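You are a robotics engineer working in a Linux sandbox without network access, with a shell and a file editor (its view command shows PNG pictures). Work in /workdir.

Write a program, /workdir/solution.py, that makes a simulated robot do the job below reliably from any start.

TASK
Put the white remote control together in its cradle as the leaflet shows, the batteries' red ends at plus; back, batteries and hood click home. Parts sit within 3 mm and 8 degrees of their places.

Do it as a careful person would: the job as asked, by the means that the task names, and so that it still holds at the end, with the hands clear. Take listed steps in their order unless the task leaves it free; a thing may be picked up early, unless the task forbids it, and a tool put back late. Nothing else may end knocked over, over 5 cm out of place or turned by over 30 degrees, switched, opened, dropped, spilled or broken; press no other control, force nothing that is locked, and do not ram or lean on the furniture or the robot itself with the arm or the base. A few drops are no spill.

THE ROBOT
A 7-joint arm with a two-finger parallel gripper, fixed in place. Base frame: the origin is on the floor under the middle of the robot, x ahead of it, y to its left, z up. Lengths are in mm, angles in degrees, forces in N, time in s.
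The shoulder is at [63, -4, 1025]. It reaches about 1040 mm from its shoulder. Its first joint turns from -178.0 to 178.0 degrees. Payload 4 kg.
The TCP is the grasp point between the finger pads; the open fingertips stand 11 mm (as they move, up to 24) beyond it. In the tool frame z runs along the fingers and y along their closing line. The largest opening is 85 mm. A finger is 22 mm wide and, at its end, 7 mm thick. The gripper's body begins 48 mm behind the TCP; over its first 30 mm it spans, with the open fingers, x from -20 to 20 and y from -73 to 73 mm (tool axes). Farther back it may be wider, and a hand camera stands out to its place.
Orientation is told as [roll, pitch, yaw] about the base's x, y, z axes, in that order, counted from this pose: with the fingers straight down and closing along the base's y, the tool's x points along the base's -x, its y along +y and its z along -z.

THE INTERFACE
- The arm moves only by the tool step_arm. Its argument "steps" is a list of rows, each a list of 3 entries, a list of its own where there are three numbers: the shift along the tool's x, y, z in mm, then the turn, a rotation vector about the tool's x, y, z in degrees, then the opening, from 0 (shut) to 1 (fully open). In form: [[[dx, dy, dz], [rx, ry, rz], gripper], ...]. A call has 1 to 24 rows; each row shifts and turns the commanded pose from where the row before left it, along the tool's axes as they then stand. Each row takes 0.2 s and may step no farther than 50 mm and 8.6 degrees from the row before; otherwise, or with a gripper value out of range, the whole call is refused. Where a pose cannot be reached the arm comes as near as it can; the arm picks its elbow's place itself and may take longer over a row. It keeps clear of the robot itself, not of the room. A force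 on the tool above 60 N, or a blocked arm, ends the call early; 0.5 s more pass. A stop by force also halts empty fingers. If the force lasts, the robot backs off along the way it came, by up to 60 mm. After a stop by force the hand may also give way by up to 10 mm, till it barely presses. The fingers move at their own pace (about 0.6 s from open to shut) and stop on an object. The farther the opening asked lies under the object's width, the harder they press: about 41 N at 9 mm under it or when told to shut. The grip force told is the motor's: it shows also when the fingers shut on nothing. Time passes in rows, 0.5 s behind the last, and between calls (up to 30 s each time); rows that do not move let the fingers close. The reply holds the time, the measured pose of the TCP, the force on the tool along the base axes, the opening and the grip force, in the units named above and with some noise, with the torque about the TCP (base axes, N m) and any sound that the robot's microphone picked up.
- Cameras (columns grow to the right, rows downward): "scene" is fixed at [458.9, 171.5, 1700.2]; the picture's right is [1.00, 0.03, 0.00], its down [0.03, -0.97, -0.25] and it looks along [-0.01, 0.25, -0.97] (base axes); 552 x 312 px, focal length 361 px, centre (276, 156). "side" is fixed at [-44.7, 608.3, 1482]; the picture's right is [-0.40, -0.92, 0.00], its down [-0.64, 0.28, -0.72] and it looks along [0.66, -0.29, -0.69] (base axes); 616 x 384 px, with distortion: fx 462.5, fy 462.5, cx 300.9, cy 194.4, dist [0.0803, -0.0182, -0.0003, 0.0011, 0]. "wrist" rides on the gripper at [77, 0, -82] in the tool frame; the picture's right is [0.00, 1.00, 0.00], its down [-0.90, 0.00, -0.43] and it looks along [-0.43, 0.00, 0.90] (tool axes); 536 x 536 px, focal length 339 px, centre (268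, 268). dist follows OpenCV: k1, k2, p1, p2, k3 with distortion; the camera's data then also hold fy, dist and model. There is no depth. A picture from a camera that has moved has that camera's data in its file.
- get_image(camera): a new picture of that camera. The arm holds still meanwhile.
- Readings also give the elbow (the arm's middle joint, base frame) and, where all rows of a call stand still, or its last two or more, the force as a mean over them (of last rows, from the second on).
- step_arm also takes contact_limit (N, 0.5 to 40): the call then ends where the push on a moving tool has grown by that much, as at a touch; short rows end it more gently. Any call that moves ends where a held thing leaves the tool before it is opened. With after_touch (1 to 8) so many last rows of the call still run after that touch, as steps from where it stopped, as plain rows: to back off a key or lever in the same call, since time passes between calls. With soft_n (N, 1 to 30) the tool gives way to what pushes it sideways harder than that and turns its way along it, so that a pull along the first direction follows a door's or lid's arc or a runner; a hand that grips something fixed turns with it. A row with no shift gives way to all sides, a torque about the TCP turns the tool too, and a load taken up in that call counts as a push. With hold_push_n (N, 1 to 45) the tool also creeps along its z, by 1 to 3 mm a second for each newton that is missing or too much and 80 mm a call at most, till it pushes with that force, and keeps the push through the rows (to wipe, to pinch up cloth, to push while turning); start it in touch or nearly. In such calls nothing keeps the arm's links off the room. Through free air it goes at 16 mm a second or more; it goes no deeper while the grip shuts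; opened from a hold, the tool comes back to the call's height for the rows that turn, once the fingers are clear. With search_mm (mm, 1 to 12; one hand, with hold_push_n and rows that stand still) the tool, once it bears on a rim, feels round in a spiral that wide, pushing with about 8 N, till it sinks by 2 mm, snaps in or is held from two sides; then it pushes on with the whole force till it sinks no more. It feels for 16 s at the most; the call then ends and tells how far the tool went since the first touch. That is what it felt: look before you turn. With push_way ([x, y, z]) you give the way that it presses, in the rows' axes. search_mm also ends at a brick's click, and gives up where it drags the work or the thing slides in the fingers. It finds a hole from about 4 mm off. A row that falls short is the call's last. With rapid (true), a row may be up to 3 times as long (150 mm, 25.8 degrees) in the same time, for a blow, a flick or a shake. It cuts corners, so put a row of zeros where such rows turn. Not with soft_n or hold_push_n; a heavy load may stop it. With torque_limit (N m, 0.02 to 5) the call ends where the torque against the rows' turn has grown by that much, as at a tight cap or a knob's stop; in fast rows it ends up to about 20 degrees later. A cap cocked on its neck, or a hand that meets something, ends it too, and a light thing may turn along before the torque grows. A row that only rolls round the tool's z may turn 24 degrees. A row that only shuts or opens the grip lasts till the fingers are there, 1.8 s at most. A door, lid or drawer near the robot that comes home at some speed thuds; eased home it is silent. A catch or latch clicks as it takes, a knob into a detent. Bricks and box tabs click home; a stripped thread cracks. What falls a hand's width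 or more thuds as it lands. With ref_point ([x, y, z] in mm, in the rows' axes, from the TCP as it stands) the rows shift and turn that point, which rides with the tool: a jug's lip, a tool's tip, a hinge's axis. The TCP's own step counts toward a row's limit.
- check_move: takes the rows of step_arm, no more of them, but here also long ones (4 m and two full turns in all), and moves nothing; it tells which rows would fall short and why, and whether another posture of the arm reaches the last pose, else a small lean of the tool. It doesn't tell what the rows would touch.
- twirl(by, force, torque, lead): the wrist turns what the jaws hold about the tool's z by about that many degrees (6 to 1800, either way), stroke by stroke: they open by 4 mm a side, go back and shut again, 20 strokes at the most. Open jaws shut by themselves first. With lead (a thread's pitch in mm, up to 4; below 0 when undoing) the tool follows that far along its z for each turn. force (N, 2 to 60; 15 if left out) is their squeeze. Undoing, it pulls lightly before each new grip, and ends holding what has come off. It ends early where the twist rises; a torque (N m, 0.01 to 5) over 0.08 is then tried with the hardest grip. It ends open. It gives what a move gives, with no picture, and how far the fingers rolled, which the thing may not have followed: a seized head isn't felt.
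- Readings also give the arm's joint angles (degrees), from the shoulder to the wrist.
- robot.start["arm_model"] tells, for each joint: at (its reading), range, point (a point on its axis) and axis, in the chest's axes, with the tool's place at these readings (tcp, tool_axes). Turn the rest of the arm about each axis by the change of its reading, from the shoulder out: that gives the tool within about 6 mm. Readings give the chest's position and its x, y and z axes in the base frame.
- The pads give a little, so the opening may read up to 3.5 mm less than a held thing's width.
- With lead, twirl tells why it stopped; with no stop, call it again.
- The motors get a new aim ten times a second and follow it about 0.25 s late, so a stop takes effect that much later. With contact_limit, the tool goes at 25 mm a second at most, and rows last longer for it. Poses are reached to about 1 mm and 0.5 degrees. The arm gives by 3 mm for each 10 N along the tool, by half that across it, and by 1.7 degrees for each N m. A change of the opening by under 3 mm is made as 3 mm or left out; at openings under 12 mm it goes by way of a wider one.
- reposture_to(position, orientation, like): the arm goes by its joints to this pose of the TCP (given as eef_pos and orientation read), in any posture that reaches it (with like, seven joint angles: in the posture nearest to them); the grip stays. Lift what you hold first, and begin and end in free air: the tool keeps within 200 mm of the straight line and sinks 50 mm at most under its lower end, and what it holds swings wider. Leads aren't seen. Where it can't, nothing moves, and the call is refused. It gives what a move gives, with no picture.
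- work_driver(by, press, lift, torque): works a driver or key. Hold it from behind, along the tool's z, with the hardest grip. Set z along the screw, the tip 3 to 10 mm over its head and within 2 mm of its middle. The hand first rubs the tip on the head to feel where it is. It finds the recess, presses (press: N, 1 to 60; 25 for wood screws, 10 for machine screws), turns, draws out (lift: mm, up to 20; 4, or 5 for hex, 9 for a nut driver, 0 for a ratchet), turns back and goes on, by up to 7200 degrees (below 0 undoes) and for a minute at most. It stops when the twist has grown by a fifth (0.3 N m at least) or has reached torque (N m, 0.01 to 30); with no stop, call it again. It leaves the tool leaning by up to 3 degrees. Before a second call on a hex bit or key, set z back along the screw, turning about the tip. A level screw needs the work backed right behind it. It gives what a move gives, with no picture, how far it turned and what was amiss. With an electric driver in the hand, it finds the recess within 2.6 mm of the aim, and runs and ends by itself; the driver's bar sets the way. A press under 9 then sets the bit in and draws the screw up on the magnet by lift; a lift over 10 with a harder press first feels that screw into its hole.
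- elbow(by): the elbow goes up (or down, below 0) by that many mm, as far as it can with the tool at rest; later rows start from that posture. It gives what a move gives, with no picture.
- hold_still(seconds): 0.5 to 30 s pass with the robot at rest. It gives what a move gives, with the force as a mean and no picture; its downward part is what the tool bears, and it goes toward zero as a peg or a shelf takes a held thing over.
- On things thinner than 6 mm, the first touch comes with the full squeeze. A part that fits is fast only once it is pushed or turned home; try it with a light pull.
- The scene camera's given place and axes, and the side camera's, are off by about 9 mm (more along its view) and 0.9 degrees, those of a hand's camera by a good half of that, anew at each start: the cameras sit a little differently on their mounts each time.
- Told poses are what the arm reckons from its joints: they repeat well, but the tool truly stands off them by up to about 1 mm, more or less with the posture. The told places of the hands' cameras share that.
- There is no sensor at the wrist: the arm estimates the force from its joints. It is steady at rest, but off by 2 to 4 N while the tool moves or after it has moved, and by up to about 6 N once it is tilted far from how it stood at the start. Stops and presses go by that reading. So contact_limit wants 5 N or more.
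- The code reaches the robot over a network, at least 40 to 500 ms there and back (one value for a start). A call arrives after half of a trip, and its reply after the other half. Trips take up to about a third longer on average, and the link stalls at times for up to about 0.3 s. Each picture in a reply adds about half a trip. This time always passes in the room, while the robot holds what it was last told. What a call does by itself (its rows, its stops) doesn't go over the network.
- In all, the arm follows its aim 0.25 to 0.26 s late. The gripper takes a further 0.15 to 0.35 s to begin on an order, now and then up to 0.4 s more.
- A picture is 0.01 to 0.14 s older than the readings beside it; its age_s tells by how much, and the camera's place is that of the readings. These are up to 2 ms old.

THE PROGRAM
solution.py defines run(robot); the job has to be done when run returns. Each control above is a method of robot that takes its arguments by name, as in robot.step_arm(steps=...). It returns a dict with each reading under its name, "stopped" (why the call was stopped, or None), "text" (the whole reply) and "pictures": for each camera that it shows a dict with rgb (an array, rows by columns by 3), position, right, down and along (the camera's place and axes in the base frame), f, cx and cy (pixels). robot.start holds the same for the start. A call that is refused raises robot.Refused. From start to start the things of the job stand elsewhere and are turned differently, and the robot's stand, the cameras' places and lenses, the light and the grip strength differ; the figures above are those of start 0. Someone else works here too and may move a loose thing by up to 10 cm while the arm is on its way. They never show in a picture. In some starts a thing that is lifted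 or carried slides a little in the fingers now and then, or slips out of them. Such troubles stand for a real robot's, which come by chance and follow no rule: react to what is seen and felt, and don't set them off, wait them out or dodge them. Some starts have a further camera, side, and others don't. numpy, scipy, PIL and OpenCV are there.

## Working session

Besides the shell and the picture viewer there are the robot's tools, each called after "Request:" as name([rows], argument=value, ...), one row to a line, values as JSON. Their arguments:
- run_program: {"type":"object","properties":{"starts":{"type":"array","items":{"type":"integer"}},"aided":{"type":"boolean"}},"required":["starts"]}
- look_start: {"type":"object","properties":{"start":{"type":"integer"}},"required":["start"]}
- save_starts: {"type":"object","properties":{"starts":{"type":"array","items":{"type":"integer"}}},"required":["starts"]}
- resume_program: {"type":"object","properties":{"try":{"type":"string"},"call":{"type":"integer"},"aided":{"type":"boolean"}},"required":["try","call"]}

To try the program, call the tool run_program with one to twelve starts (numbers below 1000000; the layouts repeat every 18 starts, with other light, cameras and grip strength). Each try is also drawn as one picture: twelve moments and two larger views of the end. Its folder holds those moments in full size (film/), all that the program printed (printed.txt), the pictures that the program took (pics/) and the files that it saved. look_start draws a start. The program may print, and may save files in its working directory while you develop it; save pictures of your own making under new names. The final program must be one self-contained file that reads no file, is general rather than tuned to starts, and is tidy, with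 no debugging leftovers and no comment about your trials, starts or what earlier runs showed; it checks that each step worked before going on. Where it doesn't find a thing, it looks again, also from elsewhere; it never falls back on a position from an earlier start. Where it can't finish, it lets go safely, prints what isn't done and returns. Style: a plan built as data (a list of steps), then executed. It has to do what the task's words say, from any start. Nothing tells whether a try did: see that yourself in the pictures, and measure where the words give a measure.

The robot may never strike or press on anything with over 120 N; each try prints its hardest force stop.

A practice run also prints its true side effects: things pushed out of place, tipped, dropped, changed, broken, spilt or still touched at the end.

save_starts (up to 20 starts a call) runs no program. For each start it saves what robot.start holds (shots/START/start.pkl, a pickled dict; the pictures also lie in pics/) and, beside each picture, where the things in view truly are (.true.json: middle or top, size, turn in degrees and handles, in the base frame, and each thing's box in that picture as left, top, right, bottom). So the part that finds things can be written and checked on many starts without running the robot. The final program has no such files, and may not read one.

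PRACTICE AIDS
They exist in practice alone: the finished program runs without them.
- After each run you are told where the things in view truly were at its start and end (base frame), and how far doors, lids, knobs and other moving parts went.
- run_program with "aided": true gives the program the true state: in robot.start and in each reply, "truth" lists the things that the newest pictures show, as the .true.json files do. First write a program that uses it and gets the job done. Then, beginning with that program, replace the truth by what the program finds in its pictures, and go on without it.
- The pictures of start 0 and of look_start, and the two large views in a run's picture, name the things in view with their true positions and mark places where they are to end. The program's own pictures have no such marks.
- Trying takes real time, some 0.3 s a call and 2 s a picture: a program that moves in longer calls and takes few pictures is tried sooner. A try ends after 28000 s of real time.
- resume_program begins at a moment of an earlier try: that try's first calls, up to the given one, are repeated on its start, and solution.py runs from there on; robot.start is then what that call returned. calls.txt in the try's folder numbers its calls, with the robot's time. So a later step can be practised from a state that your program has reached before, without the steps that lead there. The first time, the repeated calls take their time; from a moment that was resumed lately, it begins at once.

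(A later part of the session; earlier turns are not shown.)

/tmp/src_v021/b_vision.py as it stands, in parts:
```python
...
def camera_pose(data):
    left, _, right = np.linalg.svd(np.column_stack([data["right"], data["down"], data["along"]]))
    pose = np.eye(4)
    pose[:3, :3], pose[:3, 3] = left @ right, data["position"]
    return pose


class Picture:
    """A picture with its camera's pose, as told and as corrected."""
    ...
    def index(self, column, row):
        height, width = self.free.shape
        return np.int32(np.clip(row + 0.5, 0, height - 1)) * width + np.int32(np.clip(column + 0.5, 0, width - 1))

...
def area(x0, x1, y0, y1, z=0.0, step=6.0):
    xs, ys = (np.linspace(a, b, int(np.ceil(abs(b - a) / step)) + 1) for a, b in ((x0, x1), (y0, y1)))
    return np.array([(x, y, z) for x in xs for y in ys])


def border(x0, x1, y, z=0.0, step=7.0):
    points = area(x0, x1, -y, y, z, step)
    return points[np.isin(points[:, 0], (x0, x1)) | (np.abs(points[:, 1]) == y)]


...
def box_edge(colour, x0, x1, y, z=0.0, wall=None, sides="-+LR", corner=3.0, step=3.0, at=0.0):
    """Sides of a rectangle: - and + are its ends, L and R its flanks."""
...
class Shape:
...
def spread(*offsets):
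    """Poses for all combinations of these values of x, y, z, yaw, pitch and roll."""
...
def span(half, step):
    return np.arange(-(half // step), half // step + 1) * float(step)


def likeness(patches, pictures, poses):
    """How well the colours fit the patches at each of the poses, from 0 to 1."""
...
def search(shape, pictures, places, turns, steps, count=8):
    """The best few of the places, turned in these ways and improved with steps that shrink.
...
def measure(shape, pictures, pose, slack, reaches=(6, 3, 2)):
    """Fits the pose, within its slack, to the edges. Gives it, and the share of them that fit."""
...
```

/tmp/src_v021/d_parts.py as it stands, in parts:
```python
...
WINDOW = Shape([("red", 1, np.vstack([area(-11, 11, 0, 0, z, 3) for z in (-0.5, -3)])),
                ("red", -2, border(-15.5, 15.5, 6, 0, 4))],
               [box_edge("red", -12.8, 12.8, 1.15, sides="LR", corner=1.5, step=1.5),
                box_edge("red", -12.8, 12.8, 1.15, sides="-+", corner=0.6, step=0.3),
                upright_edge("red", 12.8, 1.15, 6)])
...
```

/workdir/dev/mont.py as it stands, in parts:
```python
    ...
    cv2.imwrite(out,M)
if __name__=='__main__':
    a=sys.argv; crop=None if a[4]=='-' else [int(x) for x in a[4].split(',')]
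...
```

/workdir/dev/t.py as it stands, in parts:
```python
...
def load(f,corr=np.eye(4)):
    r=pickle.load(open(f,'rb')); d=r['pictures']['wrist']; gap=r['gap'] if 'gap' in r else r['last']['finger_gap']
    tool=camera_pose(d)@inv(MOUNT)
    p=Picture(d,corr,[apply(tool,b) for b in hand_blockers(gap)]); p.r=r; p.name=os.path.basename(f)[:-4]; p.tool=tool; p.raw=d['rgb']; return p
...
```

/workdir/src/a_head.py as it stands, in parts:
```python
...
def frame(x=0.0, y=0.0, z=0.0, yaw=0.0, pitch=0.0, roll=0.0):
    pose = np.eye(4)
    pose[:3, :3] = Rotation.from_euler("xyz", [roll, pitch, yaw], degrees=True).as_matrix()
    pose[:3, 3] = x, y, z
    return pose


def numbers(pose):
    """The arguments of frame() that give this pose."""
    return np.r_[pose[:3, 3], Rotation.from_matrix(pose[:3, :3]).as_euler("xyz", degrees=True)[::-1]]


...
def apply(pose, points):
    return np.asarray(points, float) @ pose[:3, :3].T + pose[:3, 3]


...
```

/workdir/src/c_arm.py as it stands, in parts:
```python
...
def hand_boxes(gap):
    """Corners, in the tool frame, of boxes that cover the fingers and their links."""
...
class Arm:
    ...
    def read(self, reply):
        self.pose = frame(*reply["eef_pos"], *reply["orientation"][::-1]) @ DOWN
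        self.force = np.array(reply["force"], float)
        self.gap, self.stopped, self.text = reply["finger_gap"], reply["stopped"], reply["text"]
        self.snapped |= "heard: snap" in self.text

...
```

View /tmp/a.png

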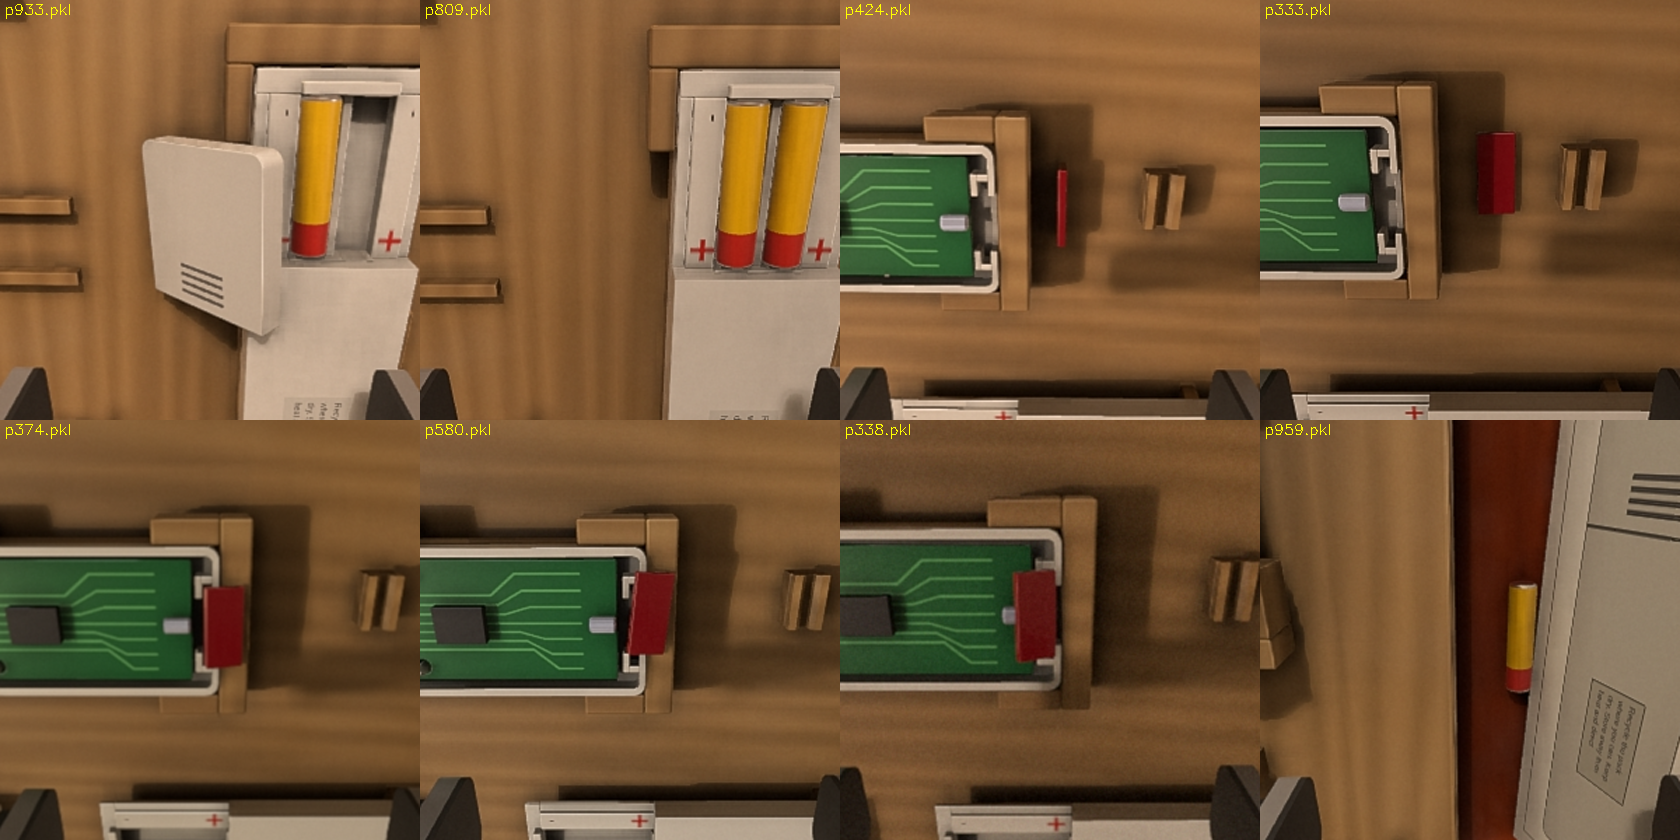

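```bash
cd /workdir && cat > /tmp/w.py <<'E'
exec(open('dev/t.py').read())
import re
PANE = Shape([("red", 1, area(-4.5, 4.5, -11, 11, step=3)), ("red", -2, border(-9, 9, 16, -1, 4))],
             [box_edge("red", -6, 6, 12.8, wall=2.4, corner=1.5, step=1.5)])
def pic(f):
    r=pickle.load(open(f,'rb')); d=r['pictures']['wrist']; tool=camera_pose(d)@inv(r['mount'])
    p=Picture(d,r['corr'],[apply(tool,b) for b in hand_boxes(r['gap'])]); p.site=r['site']; p.raw=d['rgb']; p.name=f[-8:]; return p
def pair(d,n):
    fs=sorted(glob.glob(f'runs/{d}/p*.pkl'),key=lambda f:int(f.split('/p')[-1][:-4])); i=[int(f.split('/p')[-1][:-4]) for f in fs].index(n)
    return [pic(f) for f in fs[i-1:i+1]], pic(fs[i-2])
if __name__=='__main__':
  for d,n in [('022_start1003',401),('022_start1003',424),('022_start1004',333),('022_start1005',374),('022_start1005',403),('022_start1007',580),('022_start1010',338),('022_start1006',629),('022_start1006',495)]:
    ps,ov=pair(d,n); S=ps[0].site; out=f'{d} {n}'
    for sh,rest in ((WINDOW,19.6),(PANE,12)):
        sc,g=search(sh,[ov],S@spread(span(255,3),span(135,3)-45,rest),spread(0,0,0,span(90,6)),(2,2,3,3))[0]
        way=(g-ov.camera)[:3,3]; z=numbers(inv(S)@g)[2]
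        places=np.concatenate([frame(*way*(h-z)/way[2])@g@spread(span(9,3),span(9,3)) for h in np.arange(2,44,3)])
        st=search(sh,ps,places,spread(0,0,0,span(8,4)),(2,2,2,2),1)
        T,q=measure(sh,ps,st[0][1],(3,3,3,4,2 if sh is WINDOW else 10,2 if sh is WINDOW else 5))
        out+=f'\n    c{sc:.2f} {numbers(inv(S)@T)} q{q:.2f} s{likeness(sh.patches,ps,T[None])[0]:.2f}'
    print(out)
E
python3 /tmp/w.py; grep -h -A30 "== window" runs/02[01]_start*/log.txt | grep seen | grep -E '\[ ?(8[0-9]|1[34][0-9])\.' | sed 's/.* s//' | sort -n | head -5 | tr '\n' ' '
```

```text
022_start1003 401
    c0.95 [139.97   5.07  20.24  89.73   0.36   0.99] q1.00 s0.98
    c0.71 [143.52   4.26  -0.92   0.91  24.23   0.98] q0.35 s0.57
022_start1003 424
    c0.80 [106.91   2.19  11.57 -89.87  -0.53  -0.75] q0.99 s0.94
    c0.69 [103.01   1.99  13.84   0.75  29.63   0.98] q0.61 s0.45
022_start1004 333
    c0.60 [112.92   4.87  20.05  91.37   1.48   0.18] q0.38 s0.55
    c0.95 [114.69   3.75   2.48   1.91   8.73  -0.05] q0.96 s1.00
022_start1005 374
    c0.60 [ 87.27   0.24  36.27 -90.17  -1.38   0.46] q0.40 s0.53
    c0.94 [88.19 -0.48 22.44  0.2  16.97  0.75] q0.80 s1.00
022_start1005 403
    c0.51 [91.81  0.51 38.11 90.    1.09  0.1 ] q0.30 s0.45
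    c0.95 [92.41 -0.24 22.25  0.68 -6.55  4.39] q0.94 s1.00
022_start1007 580
    c0.62 [  84.89    4.62   25.38 -101.42    0.77   -0.95] q0.48 s0.53
    c0.93 [87.72  4.26 23.35 -5.65 20.43  1.68] q0.97 s1.00
022_start1010 338
    c0.82 [ 77.86   0.06  25.74 -90.6    0.79   0.3 ] q0.29 s0.66
    c0.88 [79.21  0.05 24.67  0.18 24.61  0.49] q0.93 s0.99
022_start1006 629
    c0.61 [159.87  -3.13   6.9  -89.24   2.17  -0.93] q0.31 s0.54
    c0.95 [160.81  -3.43   2.31  18.18   6.63   0.44] q1.00 s1.00
022_start1006 495
    c0.96 [139.32   5.06  20.05  89.96   0.67   0.45] q0.98 s0.99
    c0.68 [139.85   4.73  11.27  -3.93  41.94  -4.34] q0.38 s0.68
0.92 0.95 0.95 0.95 0.96 
```

```bash
cd /workdir && cat > /tmp/w2.py <<'E'
exec(open('/tmp/w.py').read().split("if __name__")[0])
cases=[('022_start1004',333,(114.7,3.75,2.4,2)),('022_start1004',339,(114.7,3.75,2.4,2)),('022_start1004',345,(114.7,3.75,2.4,2)),('022_start1006',629,(160.8,-3.4,2.4,18)),('022_start1005',403,(92.4,-.2,22,.7)),('022_start1005',374,(88.2,-.5,22.4,.2,17)),('022_start1007',580,(87.7,4.3,23.3,-5.6,20)),('022_start1010',338,(79.2,0,24.6,0,24))]
data=[(pair(d,n)[0],g) for d,n,g in cases]
for a,b,t in [(6,12.8,2.4),(5.8,12.8,2.4),(5.8,12.8,2.0),(5.7,12.8,1.6),(6,12.8,1.6),(5.8,12.8,3)]:
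    sh=Shape(PANE.patches,[box_edge("red",-a,a,b,wall=t,corner=1.5,step=1.5)]); o=f'{a,b,t}'
    for ps,g in data:
        S=ps[0].site; T,q=measure(sh,ps,S@frame(*g),(3,3,3,4,10,5)); n=numbers(inv(S)@T); o+=f' | z{n[2]:.1f} p{n[4]:.0f} q{q:.2f}'
    print(o)
E
python3 /tmp/w2.py; for d in 022_start1005 022_start1007 022_start1010; do grep "T red" runs/$d/log.txt | sed -n '1,12p' | tail -n +2 | cut -c1-100 | grep -v "tilt [0-5] " | head -3; done
```

```text
(6, 12.8, 2.4) | z2.6 p9 q0.96 | z2.3 p12 q1.00 | z2.8 p11 q1.00 | z2.4 p7 q1.00 | z21.8 p-3 q0.84 | z22.5 p17 q0.80 | z23.4 p21 q0.97 | z24.7 p25 q0.93
(5.8, 12.8, 2.4) | z2.3 p8 q0.97 | z2.1 p9 q1.00 | z2.7 p8 q1.00 | z2.1 p2 q0.98 | z22.0 p-16 q0.92 | z22.2 p8 q0.91 | z23.3 p17 q0.93 | z24.8 p22 q0.91
(5.8, 12.8, 2.0) | z2.1 p6 q0.98 | z2.0 p7 q1.00 | z2.4 p6 q1.00 | z2.0 p2 q1.00 | z21.5 p-3 q0.84 | z22.1 p8 q0.93 | z23.2 p16 q0.92 | z24.6 p21 q0.91
(5.7, 12.8, 1.6) | z1.9 p0 q0.99 | z1.8 p4 q1.00 | z2.2 p0 q0.99 | z1.6 p0 q0.98 | z21.6 p-1 q0.90 | z22.0 p4 q0.91 | z22.9 p12 q0.86 | z24.4 p19 q0.88
(6, 12.8, 1.6) | z2.3 p4 q1.00 | z2.1 p8 q0.98 | z2.7 p7 q1.00 | z2.2 p5 q1.00 | z22.0 p10 q0.88 | z22.3 p14 q0.80 | z23.2 p17 q0.97 | z24.6 p23 q0.92
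(5.8, 12.8, 3) | z2.5 p-4 q1.00 | z2.5 p12 q1.00 | z3.0 p-1 q1.00 | z2.2 p1 q0.97 | z22.1 p-6 q0.93 | z22.4 p10 q0.88 | z23.5 p20 q0.92 | z24.9 p25 q0.93
[368|469]       T red window [88.2 -1.1 21.4] yaw 180.00 tilt 106 [18.4 24.4]
[397|507]       T red window [93.2 -0.4 19.4] yaw 186.00 tilt 90 [18.4 21.4]
[426|544]       T red window [92.4  1.7 19.4] yaw 194.00 tilt 90 [18.4 21.4]
[574|696]       T red window [87.3  4.5 22.2] yaw -8.90 tilt 74 [19.2 25.2]
[622|754]       T red window [90.9  5.2 21.2] yaw -2.90 tilt 79 [19.2 24.2]
[754|916]       T red window [94.3  6.2 20.2] yaw 3.10 tilt 90 [19.2 22.2]
[332|384]       T red window [78.7 -0.1 22.6] yaw -0.30 tilt 65 [19.6 26.6]
[407|480]       T red window [78.6 -1.3 22.6] yaw -0.20 tilt 69 [19.6 26.6]
[1033|1319]       T red window [78.8 -4.4 16.6] yaw -89.30 tilt 90 [ 8.6 25.6]
```

```bash
cd /workdir; ls; ls src dev; wc -l src/*; cat dev/build.sh; cat src/a_head* src/b_vision*
```

```text
dev
pics
runs
shots
solution.py
src
start0
dev:
base.py
base2.py
build.sh
cal13.pkl
cal4.pkl
collect.py
debug.py
drop.py
e1.py
e2.py
e3.py
e4.py
e5.py
e6.py
e7.py
mont.py
origins.json
resume.py
stats.py
story.sh
sum.sh
t.py
vis.py
x1.py

src:
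a_head.py
b_vision.py
c_arm.py
d_parts.py
e_job.py
   58 src/a_head.py
  290 src/b_vision.py
  156 src/c_arm.py
   62 src/d_parts.py
  506 src/e_job.py
 1072 total
#!/bin/bash
# dev/build.sh            -> final program (note lines stripped)
# dev/build.sh extra...   -> program with dev hooks
cd /workdir
if [ $# -eq 0 ]; then cat src/a_head.py src/b_vision.py src/c_arm.py src/d_parts.py src/e_job.py | grep -v '^ *note(' > solution.py
else cat src/a_head.py src/b_vision.py src/c_arm.py src/d_parts.py src/e_job.py "$@" > solution.py; fi
python3 -c "import ast;ast.parse(open('solution.py').read())"; wc -l solution.py
"""Puts the remote control together in its cradle.

The wrist camera finds each part by its colours and measures it by its edges: on its stand,
in the fingers and in its seat. Lengths are in mm, angles in degrees, forces in N, and poses
are 4 x 4 matrices in the base frame.
"""
from contextlib import suppress
from dataclasses import dataclass, field
from functools import cached_property

import cv2
import numpy as np
from numpy.linalg import inv, norm
from scipy.ndimage import map_coordinates
from scipy.spatial.transform import Rotation


class Trouble(Exception):
    """A step did not work."""


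class Slipped(Trouble):
    """The held part left the fingers."""


class Lost(Trouble):
    """There is no use in trying again."""


# ---------------------------------------------------------------- poses

def frame(x=0.0, y=0.0, z=0.0, yaw=0.0, pitch=0.0, roll=0.0):
    pose = np.eye(4)
    pose[:3, :3] = Rotation.from_euler("xyz", [roll, pitch, yaw], degrees=True).as_matrix()
    pose[:3, 3] = x, y, z
    return pose


def numbers(pose):
    """The arguments of frame() that give this pose."""
    return np.r_[pose[:3, 3], Rotation.from_matrix(pose[:3, :3]).as_euler("xyz", degrees=True)[::-1]]


def rotation_vector(pose):
    return Rotation.from_matrix(pose[:3, :3]).as_rotvec(degrees=True)


def apply(pose, points):
    return np.asarray(points, float) @ pose[:3, :3].T + pose[:3, 3]


def raised(pose, by):
    return frame(z=by) @ pose


def bearing(point):
    return np.degrees(np.arctan2(point[1], point[0]))


# ---------------------------------------------------------------- pictures

def ramp(value, zero, one):
    return np.clip((value - zero) / (one - zero), 0, 1)


def camera_pose(data):
    left, _, right = np.linalg.svd(np.column_stack([data["right"], data["down"], data["along"]]))
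    pose = np.eye(4)
    pose[:3, :3], pose[:3, 3] = left @ right, data["position"]
    return pose


class Picture:
    """A picture with its camera's pose, as told and as corrected."""

    def __init__(self, data, correction=np.eye(4), blockers=()):
        self.rgb = cv2.GaussianBlur(np.float32(data["rgb"]), (0, 0), 0.7)
        self.told = camera_pose(data)
        self.camera = self.told @ correction
        self.focal = data["f"], data.get("fy", data["f"])
        self.centre = data["cx"] - 0.5, data["cy"] - 0.5
        self.radial = np.r_[data.get("dist", []), 0, 0][:2]
        self.free = np.pad(np.ones(np.subtract(self.rgb.shape[:2], 6), np.uint8), 3)
        for corners in blockers:
            outline = np.column_stack(self.pixels(*apply(inv(self.camera), corners).T))
            cv2.fillConvexPoly(self.free, cv2.convexHull(np.int32(outline)), 0)

    def pixels(self, x, y, z):
        """Column and row of points given in the camera's axes."""
        z = np.maximum(z, 1)
        x, y = x / z, y / z
        if self.radial.any():
            square = np.minimum(x * x + y * y, 1.5)
            bulge = 1 + square * (self.radial[0] + square * self.radial[1])
            x, y = x * bulge, y * bulge
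        return x * self.focal[0] + self.centre[0], y * self.focal[1] + self.centre[1]

    def project(self, pose, points):
        """Pixels of points of a thing whose pose is given in the camera's axes."""
        return np.column_stack(self.pixels(*apply(pose, points).T))

    def index(self, column, row):
        height, width = self.free.shape
        return np.int32(np.clip(row + 0.5, 0, height - 1)) * width + np.int32(np.clip(column + 0.5, 0, width - 1))

    @cached_property
    def paints(self):
        """For each colour, how much each pixel has it."""
        red, green, blue = np.moveaxis(self.rgb + 4, 2, 0)
        warm, cool = np.log(red / green), np.log(blue / green)
        wood = ramp(warm, .14, .24) * ramp(warm, .62, .48) * ramp(cool, -.25, -.38) * ramp(cool, -1, -.8)
        weights = wood + 1e-4
        warm, cool = (hue - np.average(hue, weights=weights) for hue in (warm, cool))
        light = green / np.average(green, weights=weights)
        grey = ramp(warm, -.06, -.15) * ramp(warm, -.45, -.33) * ramp(cool, .17, .29) * ramp(cool, .8, .62)
        paints = {"wood": wood,
                  "white": grey * ramp(light, .5, .8),
                  "black": grey * ramp(light, 1.4, 1.0),
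                  "ink": ramp(green / cv2.morphologyEx(green, cv2.MORPH_CLOSE, np.ones((15, 15))), .95, .82),
                  "dot": ramp(red / cv2.morphologyEx(red, cv2.MORPH_OPEN, np.ones((21, 21))), 1.15, 1.45),
                  "green": ramp(warm, -.25, -.45) * ramp(cool, .5, .3),
                  "blue": ramp(cool, .45, .62) * ramp(warm, -.2, -.33),
                  "yellow": ramp(cool, -.3, -.7) * ramp(warm, .45, .25),
                  "red": ramp(warm, .25, .6)}
        return {name: cv2.GaussianBlur(np.float32(paint), (0, 0), 1.0) for name, paint in paints.items()}

    @cached_property
    def contrasts(self):
        """For each colour, a mix of the channels that falls where that colour ends."""
        mixes = {"white": (0, 0, 1), "light": (.4, .3, .3), "black": (-1, 0, 0), "green": (-.5, 1, -.5),
                 "blue": (-.6, 0, .6), "yellow": (0, .4, -.8), "red": (.6, -.87, 0), "ink": (0, -1, 0)}
        return {name: self.rgb @ np.float32(mix) for name, mix in mixes.items()}


# ---------------------------------------------------------------- shapes
# A patch is (colour, weight, points); a weight below 0 asks for anything but that colour.
# An edge is a function that takes the eye's place in the
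# part's axes and gives (colour, points, directions along the edge, directions out of the colour).

def area(x0, x1, y0, y1, z=0.0, step=6.0):
    xs, ys = (np.linspace(a, b, int(np.ceil(abs(b - a) / step)) + 1) for a, b in ((x0, x1), (y0, y1)))
    return np.array([(x, y, z) for x in xs for y in ys])


def border(x0, x1, y, z=0.0, step=7.0):
    points = area(x0, x1, -y, y, z, step)
    return points[np.isin(points[:, 0], (x0, x1)) | (np.abs(points[:, 1]) == y)]


def circle(x, y, radius, z=0.0, count=12):
    turn = (np.arange(count) + 0.25) * 2 * np.pi / count
    return np.column_stack([x + radius * np.cos(turn), y + radius * np.sin(turn), np.full(count, z)])


def flat_edge(colour, points, outward, wall, inverse=False):
    """The edge of a level face. Where its wall faces the eye, the wall's foot stands in for it;
    with a wall of None that stretch is left out."""
    along = np.cross([0, 0, 1], outward)

    def seen(eye):
        facing = ((eye - points) * outward).sum(1) > 0.03 * norm(eye - points, axis=1)
        keep = ~facing | (wall is not None)
        shown = points - np.outer(facing, [0, 0, wall or 0])
        return colour, shown[keep], along[keep], outward[keep] * (-1 if inverse else 1)
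    return seen


def box_edge(colour, x0, x1, y, z=0.0, wall=None, sides="-+LR", corner=3.0, step=3.0, at=0.0):
    """Sides of a rectangle: - and + are its ends, L and R its flanks."""
    stretches = {"-": (area(x0, x0, corner - y, y - corner, z, step), (-1, 0, 0)),
                 "+": (area(x1, x1, corner - y, y - corner, z, step), (1, 0, 0)),
                 "L": (area(x0 + corner, x1 - corner, y, y, z, step), (0, 1, 0)),
                 "R": (area(x0 + corner, x1 - corner, -y, -y, z, step), (0, -1, 0))}
    points = np.vstack([stretches[side][0] for side in sides]) + [0, at, 0]
    outward = np.vstack([np.tile(stretches[side][1], (len(stretches[side][0]), 1)) for side in sides])
    return flat_edge(colour, points, outward, wall)


def round_edge(colour, centres, radius, z=0.0, wall=None, hole=False, count=12):
    points = np.vstack([circle(x, y, radius, z, count) for x, y in centres])
    outward = np.tile(circle(0, 0, -1 if hole else 1, 0, count), (len(centres), 1))
    return flat_edge(colour, points, outward, wall)


def upright_edge(colour, x, y, depth):
    """The two upright edges of a box that the eye sees against what lies behind."""
    def seen(eye):
        corners = np.array([(a, b, 0) for a in (-x, x) for b in (-y, y)])
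        across = np.cross([0, 0, 1], -eye) / (norm(eye[:2]) + 1e-6)
        order = np.argsort(corners @ across)
        drops = np.outer(np.linspace(1.5, depth, 5), [0, 0, -1])
        points = np.vstack([corners[order[0]] + drops, corners[order[-1]] + drops])
        keep = np.full(10, norm(eye[:2]) > 0.25 * eye[2])
        return colour, points[keep], np.tile([0, 0, 1], (10, 1))[keep], np.outer([-1] * 5 + [1] * 5, across)[keep]
    return seen


def rod_flanks(colour, x0, x1, radius):
    """The outline of a stretch of a rod that lies along x."""
    def seen(eye):
        across = np.array([0, eye[2], -eye[1]]) / norm(eye[1:])
        axis = area(x0, x1, 0, 0, step=2.0)
        outward = np.repeat([across, -across], len(axis), axis=0)
        return colour, np.tile(axis, (2, 1)) + radius * outward, np.tile([1, 0, 0], (len(outward), 1)), outward
    return seen


def rod_band(colour, x, radius, way):
    """The visible arc of a ring round that rod; the colour ends towards this way along x."""
    def seen(eye):
        turn = np.arctan2(eye[1], eye[2]) + np.linspace(-0.8, 0.8, 9)
        radial = np.column_stack([0 * turn, np.sin(turn), np.cos(turn)])
        return colour, radial * radius + [x, 0, 0], np.cross([1, 0, 0], radial), np.tile([way, 0, 0], (9, 1))
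    return seen


@dataclass
class Shape:
    patches: list
    edges: list = field(default_factory=list)


# ---------------------------------------------------------------- finding and measuring

def spread(*offsets):
    """Poses for all combinations of these values of x, y, z, yaw, pitch and roll."""
    offsets += (0,) * (6 - len(offsets))
    table = np.stack(np.meshgrid(*map(np.atleast_1d, offsets)), -1).reshape(-1, 6)
    poses = np.tile(np.eye(4), (len(table), 1, 1))
    poses[:, :3, :3] = Rotation.from_euler("xyz", table[:, :2:-1], degrees=True).as_matrix()
    poses[:, :3, 3] = table[:, :3]
    return poses


def span(half, step):
    return np.arange(-(half // step), half // step + 1) * float(step)


def likeness(patches, pictures, poses):
    """How well the colours fit the patches at each of the poses, from 0 to 1."""
    scores = np.ones(len(poses))
    for colour, weight, points in patches:
        total, count = np.zeros((2, len(poses)))
        for picture in pictures:
            local = np.float32(inv(picture.camera)[:3] @ poses)
            places = local[:, :, :3] @ np.float32(points.T) + local[:, :, 3:]
            index = picture.index(*picture.pixels(*np.moveaxis(places, 1, 0)))
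            free, paint = picture.free.ravel()[index], picture.paints[colour].ravel()[index]
            total += ((paint if weight > 0 else 1 - paint) * free).sum(1)
            count += free.sum(1)
        unseen = np.maximum(0.6 * len(points) - count, 0)
        scores *= (0.05 + 0.95 * (total + 0.3 * unseen) / (count + unseen)) ** abs(weight)
    return scores


def search(shape, pictures, places, turns, steps, count=8):
    """The best few of the places, turned in these ways and improved with steps that shrink.
    Gives pairs of likeness and pose, the best first."""
    colour, _, points = shape.patches[0]
    middle = points[np.argsort(norm(points - points.mean(0), axis=1))[:1]]
    poses = np.concatenate([(places @ turn)[likeness([(colour, 1, middle)], pictures, places @ turn) > 0.4]
                            for turn in turns])
    scores = np.concatenate([likeness(shape.patches, pictures, poses[first:first + 4000])
                             for first in range(0, len(poses) + 1, 4000)])
    results = []
    while len(results) < count and scores.max(initial=0) > 0:
        pose = poses[scores.argmax()]
        scores[(norm(poses[:, :3, 3] - pose[:3, 3], axis=1) < 12) & (poses[:, :3, 0] @ pose[:3, 0] > 0.9)] = 0
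        for scale in (1, 1, 0.7, 0.5, 0.35, 0.25):
            near = pose @ spread(*(np.array([0, -1, 1]) * step * scale if step else 0 for step in steps))
            fits = likeness(shape.patches, pictures, near)
            pose = near[fits.argmax()]
        results.append((fits.max(), pose))
    return sorted(results, key=lambda entry: -entry[0])


@dataclass
class Matches:
    """Points on a shape's edges, and where the edges lie in a picture."""
    picture: Picture
    points: np.ndarray
    pixels: np.ndarray
    normals: np.ndarray
    groups: np.ndarray
    sought: int

    def misses(self, pose):
        return ((self.picture.project(pose, self.points) - self.pixels) * self.normals).sum(1)


def match_edges(shape, picture, pose, reach):
    """Looks for the edges within reach (pixels) of where the pose (camera's axes) puts them."""
    offsets = np.arange(-reach - 1, reach + 1.1, 0.5)
    found, sought = [], 0
    for group, edge in enumerate(shape.edges):
        colour, points, along, outward = edge(inv(pose)[:3, 3])
        here = picture.project(pose, points)
        normals = (picture.project(pose, points + 0.1 * along) - here)[:, ::-1] * [1, -1]
        normals /= norm(normals, axis=1, keepdims=True) + 1e-9
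        normals *= np.sign(((picture.project(pose, points + 0.1 * outward) - here) * normals).sum(1))[:, None]
        line = here[:, None] + normals[:, None] * offsets[:, None]
        values = map_coordinates(picture.contrasts[colour], [line[..., 1], line[..., 0]], order=1, mode="nearest")
        fall = values[:, :-2] - values[:, 2:]
        before, peak, after = fall[:, :-2], fall[:, 1:-1], fall[:, 2:]
        merit = np.sqrt(np.abs(peak)) * ((peak >= before) & (peak > after) & (peak > 2.5))
        best = (merit * np.exp(-0.5 * (offsets[2:-2] / reach) ** 2)).argmax(1)
        pick = np.arange(len(points)), best
        shift = 0.25 * (before - after)[pick] / np.minimum((before + after - 2 * peak)[pick], -1e-6)
        free = picture.free.ravel()[picture.index(*here.T)] > 0
        good = free & (merit[pick] > 0)
        pixels = here + normals * (offsets[2:-2][best] + shift)[:, None]
        found.append((points[good], pixels[good], normals[good], np.full(good.sum(), group)))
        sought += free.sum()
    return Matches(picture, *map(np.concatenate, zip(*found)), sought)


def adjust(matches, pose, slack, mount_slack, start):
    """Robust least squares. The unknowns: the pose's change, the camera mount's, how much each
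    edge has swollen by blur, and a small shift for each picture. Gives them and the misses."""
    swellings = len(start) - 12 - 3 * len(matches)
    sigmas = np.r_[slack, mount_slack, [0.3] * swellings, [0.15 * (len(matches) > 1)] * 3 * len(matches)]
    loose = np.flatnonzero(sigmas)

    def misses(values):
        thing, mount = pose @ frame(*values[:6]), frame(*values[6:12])
        shifts = values[12 + swellings:].reshape(-1, 3)
        local = [inv(m.picture.camera @ mount) @ thing + np.pad(shift[:, None], ((0, 1), (3, 0)))
                 for m, shift in zip(matches, shifts)]
        return np.concatenate([m.misses(place) + values[12 + m.groups] for m, place in zip(matches, local)])

    values = start.copy()
    for width in (3, 1.5, 0.8, 0.5, 0.4, 0.4):
        miss = misses(values)
        slopes = np.column_stack([(misses(values + step) - miss) * 1e3 for step in 1e-3 * np.eye(len(values))[loose]])
        weighted = slopes.T / (0.5 ** 2 * (1 + (miss / width) ** 2))
        prior = sigmas[loose] ** -2.0
        values[loose] -= np.linalg.solve(weighted @ slopes + np.diag(prior), weighted @ miss + prior * values[loose])
    return values, misses(values)


def measure(shape, pictures, pose, slack, reaches=(6, 3, 2)):
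    """Fits the pose, within its slack, to the edges. Gives it, and the share of them that fit."""
    values = np.zeros(12 + len(shape.edges) + 3 * len(pictures))
    for reach in reaches:
        matches = [match_edges(shape, p, inv(p.camera) @ pose @ frame(*values[:6]), reach) for p in pictures]
        values, miss = adjust(matches, pose, slack, np.zeros(6), values)
    return pose @ frame(*values[:6]), (np.abs(miss) < 0.8).sum() / max(sum(m.sought for m in matches), 12)
```

```bash
cd /workdir; cat src/c_arm* src/d_parts*
```

```text
# ---------------------------------------------------------------- the arm

DOWN = np.diag([-1.0, 1.0, -1.0, 1.0])
OPEN = 85.0
TOUCH = 6.0


def tip_length(gap):
    """How far the fingertips stand beyond the TCP at this opening."""
    return float(np.interp(gap, [0, 10, 20, 32, 39, 48, 60, 72, 85],
                           [23.7, 23.8, 23.6, 22.8, 22.2, 21.0, 18.7, 15.5, 10.9]))


def hand_boxes(gap):
    """Corners, in the tool frame, of boxes that cover the fingers and their links."""
    inner, tip = gap / 2 - 0.2, tip_length(gap)
    boxes = [[(11.5, inner, inner + 7.5, tip), (11.5, inner, inner + 9, tip - 38)],
             [(8, inner + 6, inner + 12, tip - 8), (14, inner + 6, inner + 22, tip - 44)],
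             [(15, inner + 6, inner + 32, tip - 42), (20, 0, 80, -58)]]
    return [np.array([(front * x, side * y, z) for x, *ys, z in box for y in ys for front in (-1, 1)])
            for box in boxes for side in (-1, 1)]


def soles(width):
    """Points, in the tool frame, that the fingertips sweep as they shut on a thing this wide."""
    sole = area(-11.5, 11.5, width / 2 + 0.5, width / 2 + 11, tip_length(width), 2.4)
    return np.vstack([sole, sole * [1, -1, 1]])


def lowest_tip(tool, gap):
    """The height of the fingertips' lowest corner."""
    return apply(tool, [(x, y, tip_length(gap)) for x in (-11, 11) for y in (-gap / 2, gap / 2)])[:, 2].min()


class Arm:
    """Moves the tool to poses; keeps the commanded pose, to which the rows add, as `aim`."""

    def __init__(self, robot):
        self.robot, self.snapped = robot, False
        self.read(robot.start)
        self.aim, self.opening = self.pose.copy(), min(self.gap, OPEN)
        model = robot.start["arm_model"]
        joints = np.array(model["point"])
        self.shoulder = np.add(robot.start["chest position"], [*joints[0, :2], joints[1, 2]])
        self.reach = norm(joints[3] - joints[1]) + norm(joints[5] - joints[3]) - 10
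        self.hand = norm(joints[5] - model["tcp"])

    def read(self, reply):
        self.pose = frame(*reply["eef_pos"], *reply["orientation"][::-1]) @ DOWN
        self.force = np.array(reply["force"], float)
        self.gap, self.stopped, self.text = reply["finger_gap"], reply["stopped"], reply["text"]
        self.snapped |= "heard: snap" in self.text

    def send(self, rows, **options):
        try:
            self.read(self.robot.step_arm(steps=rows, **options))
        except self.robot.Refused as refusal:
            self.aim = self.pose.copy()
            raise Trouble(f"a move was refused ({refusal})") from refusal
        if "left the tool" in self.text:
            self.aim = self.pose.copy()
            raise Slipped("the part slipped out of the fingers")

    def wrist_turn(self, pose):
        """The last joint's angle from its stop, roughly."""
        return (numbers(pose @ DOWN)[3] - bearing(pose[:3, 3] - self.shoulder)) % 360

    def reaches(self, pose):
        stretch = norm(apply(pose, [0, 0, -self.hand]) - self.shoulder)
        return 250 < stretch < self.reach and 20 < self.wrist_turn(pose) < 340

    def drawn_in(self, pose):
        """The pose, brought nearer to the shoulder if the arm is too short for it."""
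        wrist = apply(pose, [0, 0, -self.hand]) - self.shoulder
        share = np.sqrt(max((self.reach + 4) ** 2 - wrist[2] ** 2, 0)) / norm(wrist[:2])
        return frame(*wrist[:2] * min(share - 1, 0)) @ pose

    def way(self, goal, stride):
        """Poses from the aim to the goal, turning the way that keeps the wrist off its stop."""
        start, end = numbers(self.aim @ DOWN), numbers(goal @ DOWN)
        swing = bearing(end - np.r_[self.shoulder, 0, 0, 0]) - bearing(start - np.r_[self.shoulder, 0, 0, 0])
        end[3] = start[3] + self.wrist_turn(goal) - self.wrist_turn(self.aim) + (swing + 180) % 360 - 180
        count = int(np.ceil(max(norm((end - start)[:3]) / stride, np.abs(end - start)[3:].sum() / 8.4, 1)))
        return [self.drawn_in(frame(*(start + (end - start) * k / count)) @ DOWN) for k in range(1, count + 1)]

    def move(self, *goals, stride=40.0, pressing=False, **options):
        """Goes through the goals in turn; tells whether it got to the last one unstopped."""
        rows = []
        for goal in goals:
            for pose in self.way(goal, stride):
                step = inv(self.aim) @ pose
                rows.append([step[:3, 3].tolist(), rotation_vector(step).tolist(), self.opening / OPEN])
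                self.aim = pose
        for first in range(0, len(rows), 24):
            self.send(rows[first:first + 24], **options)
            if self.stopped:
                break
        if self.stopped and "as much as was asked" in self.stopped:
            self.aim[2, 3] = self.pose[2, 3]
        elif self.stopped or "out of reach" in self.text:
            self.aim = self.pose.copy()
            raise Trouble("the arm did not get there: " + (self.stopped or "out of reach"))
        elif not pressing and abs(self.force[2]) < TOUCH:
            error = numbers(inv(self.aim) @ self.pose)
            self.aim = self.aim @ frame(*error * [0.3, 0.3, 0.3, 0.1, 0.1, 0.1])
        return not self.stopped

    def travel(self, goal, height, stride=40.0):
        """Rises until the TCP is at this height, crosses over and comes down to the goal."""
        if self.aim[2, 3] < height - 1:
            self.move(raised(self.aim, height - self.aim[2, 3]), stride=stride)
        over = raised(goal, max(0.0, height - goal[2, 3]))
        self.move(over, stride=stride)
        if over[2, 3] > goal[2, 3]:
            self.move(goal, stride=stride)

    def land(self, goal, probes, within):
        """Comes down on the goal again and again until the probes (tool frame) are that near."""
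        twist = np.eye(4)
        for attempt in range(14):
            self.move(raised(goal, 2.0) @ twist, goal, stride=10)
            miss = apply(self.pose, probes) - apply(goal, probes)
            if np.abs(miss).max() < within + 0.015 * attempt:
                return
            turn = numbers(inv(self.pose) @ goal)[3:]
            twist = frame(0, 0, 0, *np.where(np.abs(turn) > 0.15, 0.9 * np.sign(turn), 0))

    def lower(self, by):
        """Feels its way down by that much at most; tells whether it touched."""
        stopped = not self.move(raised(self.aim, -by), stride=1.2, pressing=True, contact_limit=TOUCH)
        if self.pose[2, 3] - self.aim[2, 3] > 1.6:
            self.move(raised(self.aim, self.pose[2, 3] - self.aim[2, 3]), pressing=True)
            return True
        return stopped

    def push(self, force):
        """Presses down step by step until a snap is heard or this force is reached, giving way
        to what pushes it aside, and eases off. Tells whether it snapped."""
        start, bias = self.aim.copy(), self.force.copy()
        for _ in range(20):
            last = self.snapped or self.force[2] - bias[2] > force
            aside = np.clip(0.15 * (self.force - bias)[:2], -1, 1)
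            self.move(frame(*aside, -2) @ self.aim, pressing=True)
            if last:
                break
        self.move(raised(start, self.pose[2, 3] - start[2, 3]), stride=8, pressing=True)
        return self.snapped

    def stay(self, rows):
        self.send([[[0, 0, 0], [0, 0, 0], self.opening / OPEN]] * rows)

    def grip(self, opening):
        self.opening = float(np.clip(opening, 0, OPEN))
        self.stay(1)


# ---------------------------------------------------------------- the parts
# Each has x along its length and z up, with z = 0 on its top face (the shell: on its floor;
# a battery: on its axis). The fingers close along y.

KEYS = [(x, y) for x in (-21, -7, 7, 23) for y in (-12.5, 0, 12.5) if (x, y) != (23, 0)]
KEY_HOLES = [(x + 47, y) for x, y in KEYS]


def spots(centres, z=0.0):
    return np.array([(x, y, z) for x, y in centres])


def plus_mark(y):
    return [box_edge("ink", -43, -36.9, 0.68, -7.5, 0, "LR", 0.7, 5, y),
            box_edge("ink", -40.65, -39.25, 3, -7.5, 0, "-+", 0.7, 5, y)]


BOARD = Shape([("wood", 1, np.vstack([border(-243, 243, 123, step=30), area(-200, 200, -10, 10, step=50)])),
               ("wood", -1, border(-257, 257, 137, step=30))])
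SHELL = Shape([("white", 1, area(-76, -24, -14, 14, step=13)), ("white", 1, area(19, 61, -6, 6, step=14)),
               ("white", 1, border(-84, 84, 22, 5, 10)), ("white", -1, border(-90, 90, 28, 5, 10)),
               ("white", -1, circle(-5, 0, 9)), ("white", -.3, spots(KEY_HOLES))],
              [round_edge("light", KEY_HOLES, 4.05, hole=True),
               round_edge("light", [(-5, 0)], 13.2, hole=True, count=36),
               box_edge("white", -86, 86, 24, 7, sides="-LR", corner=6, step=5)])
RIM = Shape([("white", 1, border(-85, 85, 23, step=10)), ("white", -1, border(-90, 90, 28, step=10))],
            [box_edge("white", -86, 86, 24, sides="-LR", corner=6, step=2.5),
             *(box_edge("white", -86, 86, 2.5, sides="+", corner=0, step=1, at=y) for y in (-16, 16))])
ROCKER = Shape([("blue", 1, np.vstack([circle(0, 0, 0, count=1), circle(0, 0, 14.5, count=20)])),
                ("blue", -1, circle(0, 0, 18, -1, 20))],
               [round_edge("blue", [(0, 0)], 15.95, wall=2.4, count=48)])
MAT = Shape([("black", 1, np.vstack([border(-28, 28, 17.5), area(-14, 14, -6, 6, step=14)])),
             ("black", -.4, border(-32, 32, 21.5, -1)), ("red", .15, spots([(23, -12.5)])),
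             ("dot", .7, spots(KEYS)), ("dot", -.5, area(-14, 14, -12.5, 12.5, step=14))],
            [round_edge("black", KEYS, 2.82, wall=0, hole=True, count=8)])
CIRCUIT = Shape([("green", 1.5, np.vstack([border(-49, 49, 17.5), spots([(-12, 0)])])),
                 ("green", -1.5, border(-54, 54, 22, -1)),
                 ("green", -.4, np.vstack([spots([(-13.7, -15), (-13.7, 15)]), spots([(-36, 5), (49, 0)], 3)]))],
                [box_edge("green", -51.2, 51.1, 19.4, wall=1.4, corner=2),
                 round_edge("green", [(-13.7, -15), (-13.7, 15)], 2.5, wall=1.4, hole=True)])
WINDOW = Shape([("red", 1, np.vstack([area(-11, 11, 0, 0, z, 3) for z in (-0.5, -3)])),
                ("red", -2, border(-15.5, 15.5, 6, 0, 4))],
               [box_edge("red", -12.8, 12.8, 1.15, sides="LR", corner=1.5, step=1.5),
                box_edge("red", -12.8, 12.8, 1.15, sides="-+", corner=0.6, step=0.3),
                upright_edge("red", 12.8, 1.15, 6)])
BACK = Shape([("white", 2, area(-28, 84, -22, 22, step=16)), ("white", 1, border(-84, -40, 22, -9.2)),
              ("white", -2, border(-90, 90, 29, -6, 9)),
              ("white", -.25, spots([(-40, -16.2), (-40, 17)], -7.5))],
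             [box_edge("white", -32.8, 86.2, 24.1, sides="+LR", corner=6, step=4),
              box_edge("white", -86.1, -32.8, 24.2, -9.2, sides="-LR", corner=6, step=4),
              *plus_mark(-16.15), *plus_mark(17.05)])
BATTERY = Shape([("yellow", 1, area(-19, 9, -3, 3, 2, 3)), ("red", .5, area(13.5, 18.5, -2.5, 2.5, 2, 2.5)),
                 ("yellow", -2, border(-25, 14, 7.5, 0, 5))],
                [rod_flanks("yellow", -19, 9, 4.85), rod_flanks("red", 13, 19, 5),
                 rod_band("red", 11.2, 5.25, -1), rod_band("yellow", -20.9, 5.25, -1), rod_band("red", 20.5, 5.25, 1)])
HOOD = Shape([("white", 3, area(-23, 24, -22, 22, step=8)), ("white", -3, border(-31, 31, 29, -3)),
              ("ink", -1, area(-20, 6, -8, 8, step=4)), ("ink", .3, area(12, 21, -8, 8, step=3))],
             [box_edge("white", -25.65, 25.7, 24, corner=6),
              *(box_edge("ink", x - 0.57, x + 0.57, 9.5, wall=0, sides="-+", corner=1.5)
                for x in (12.05, 15.05, 18.05, 21.05))])
```

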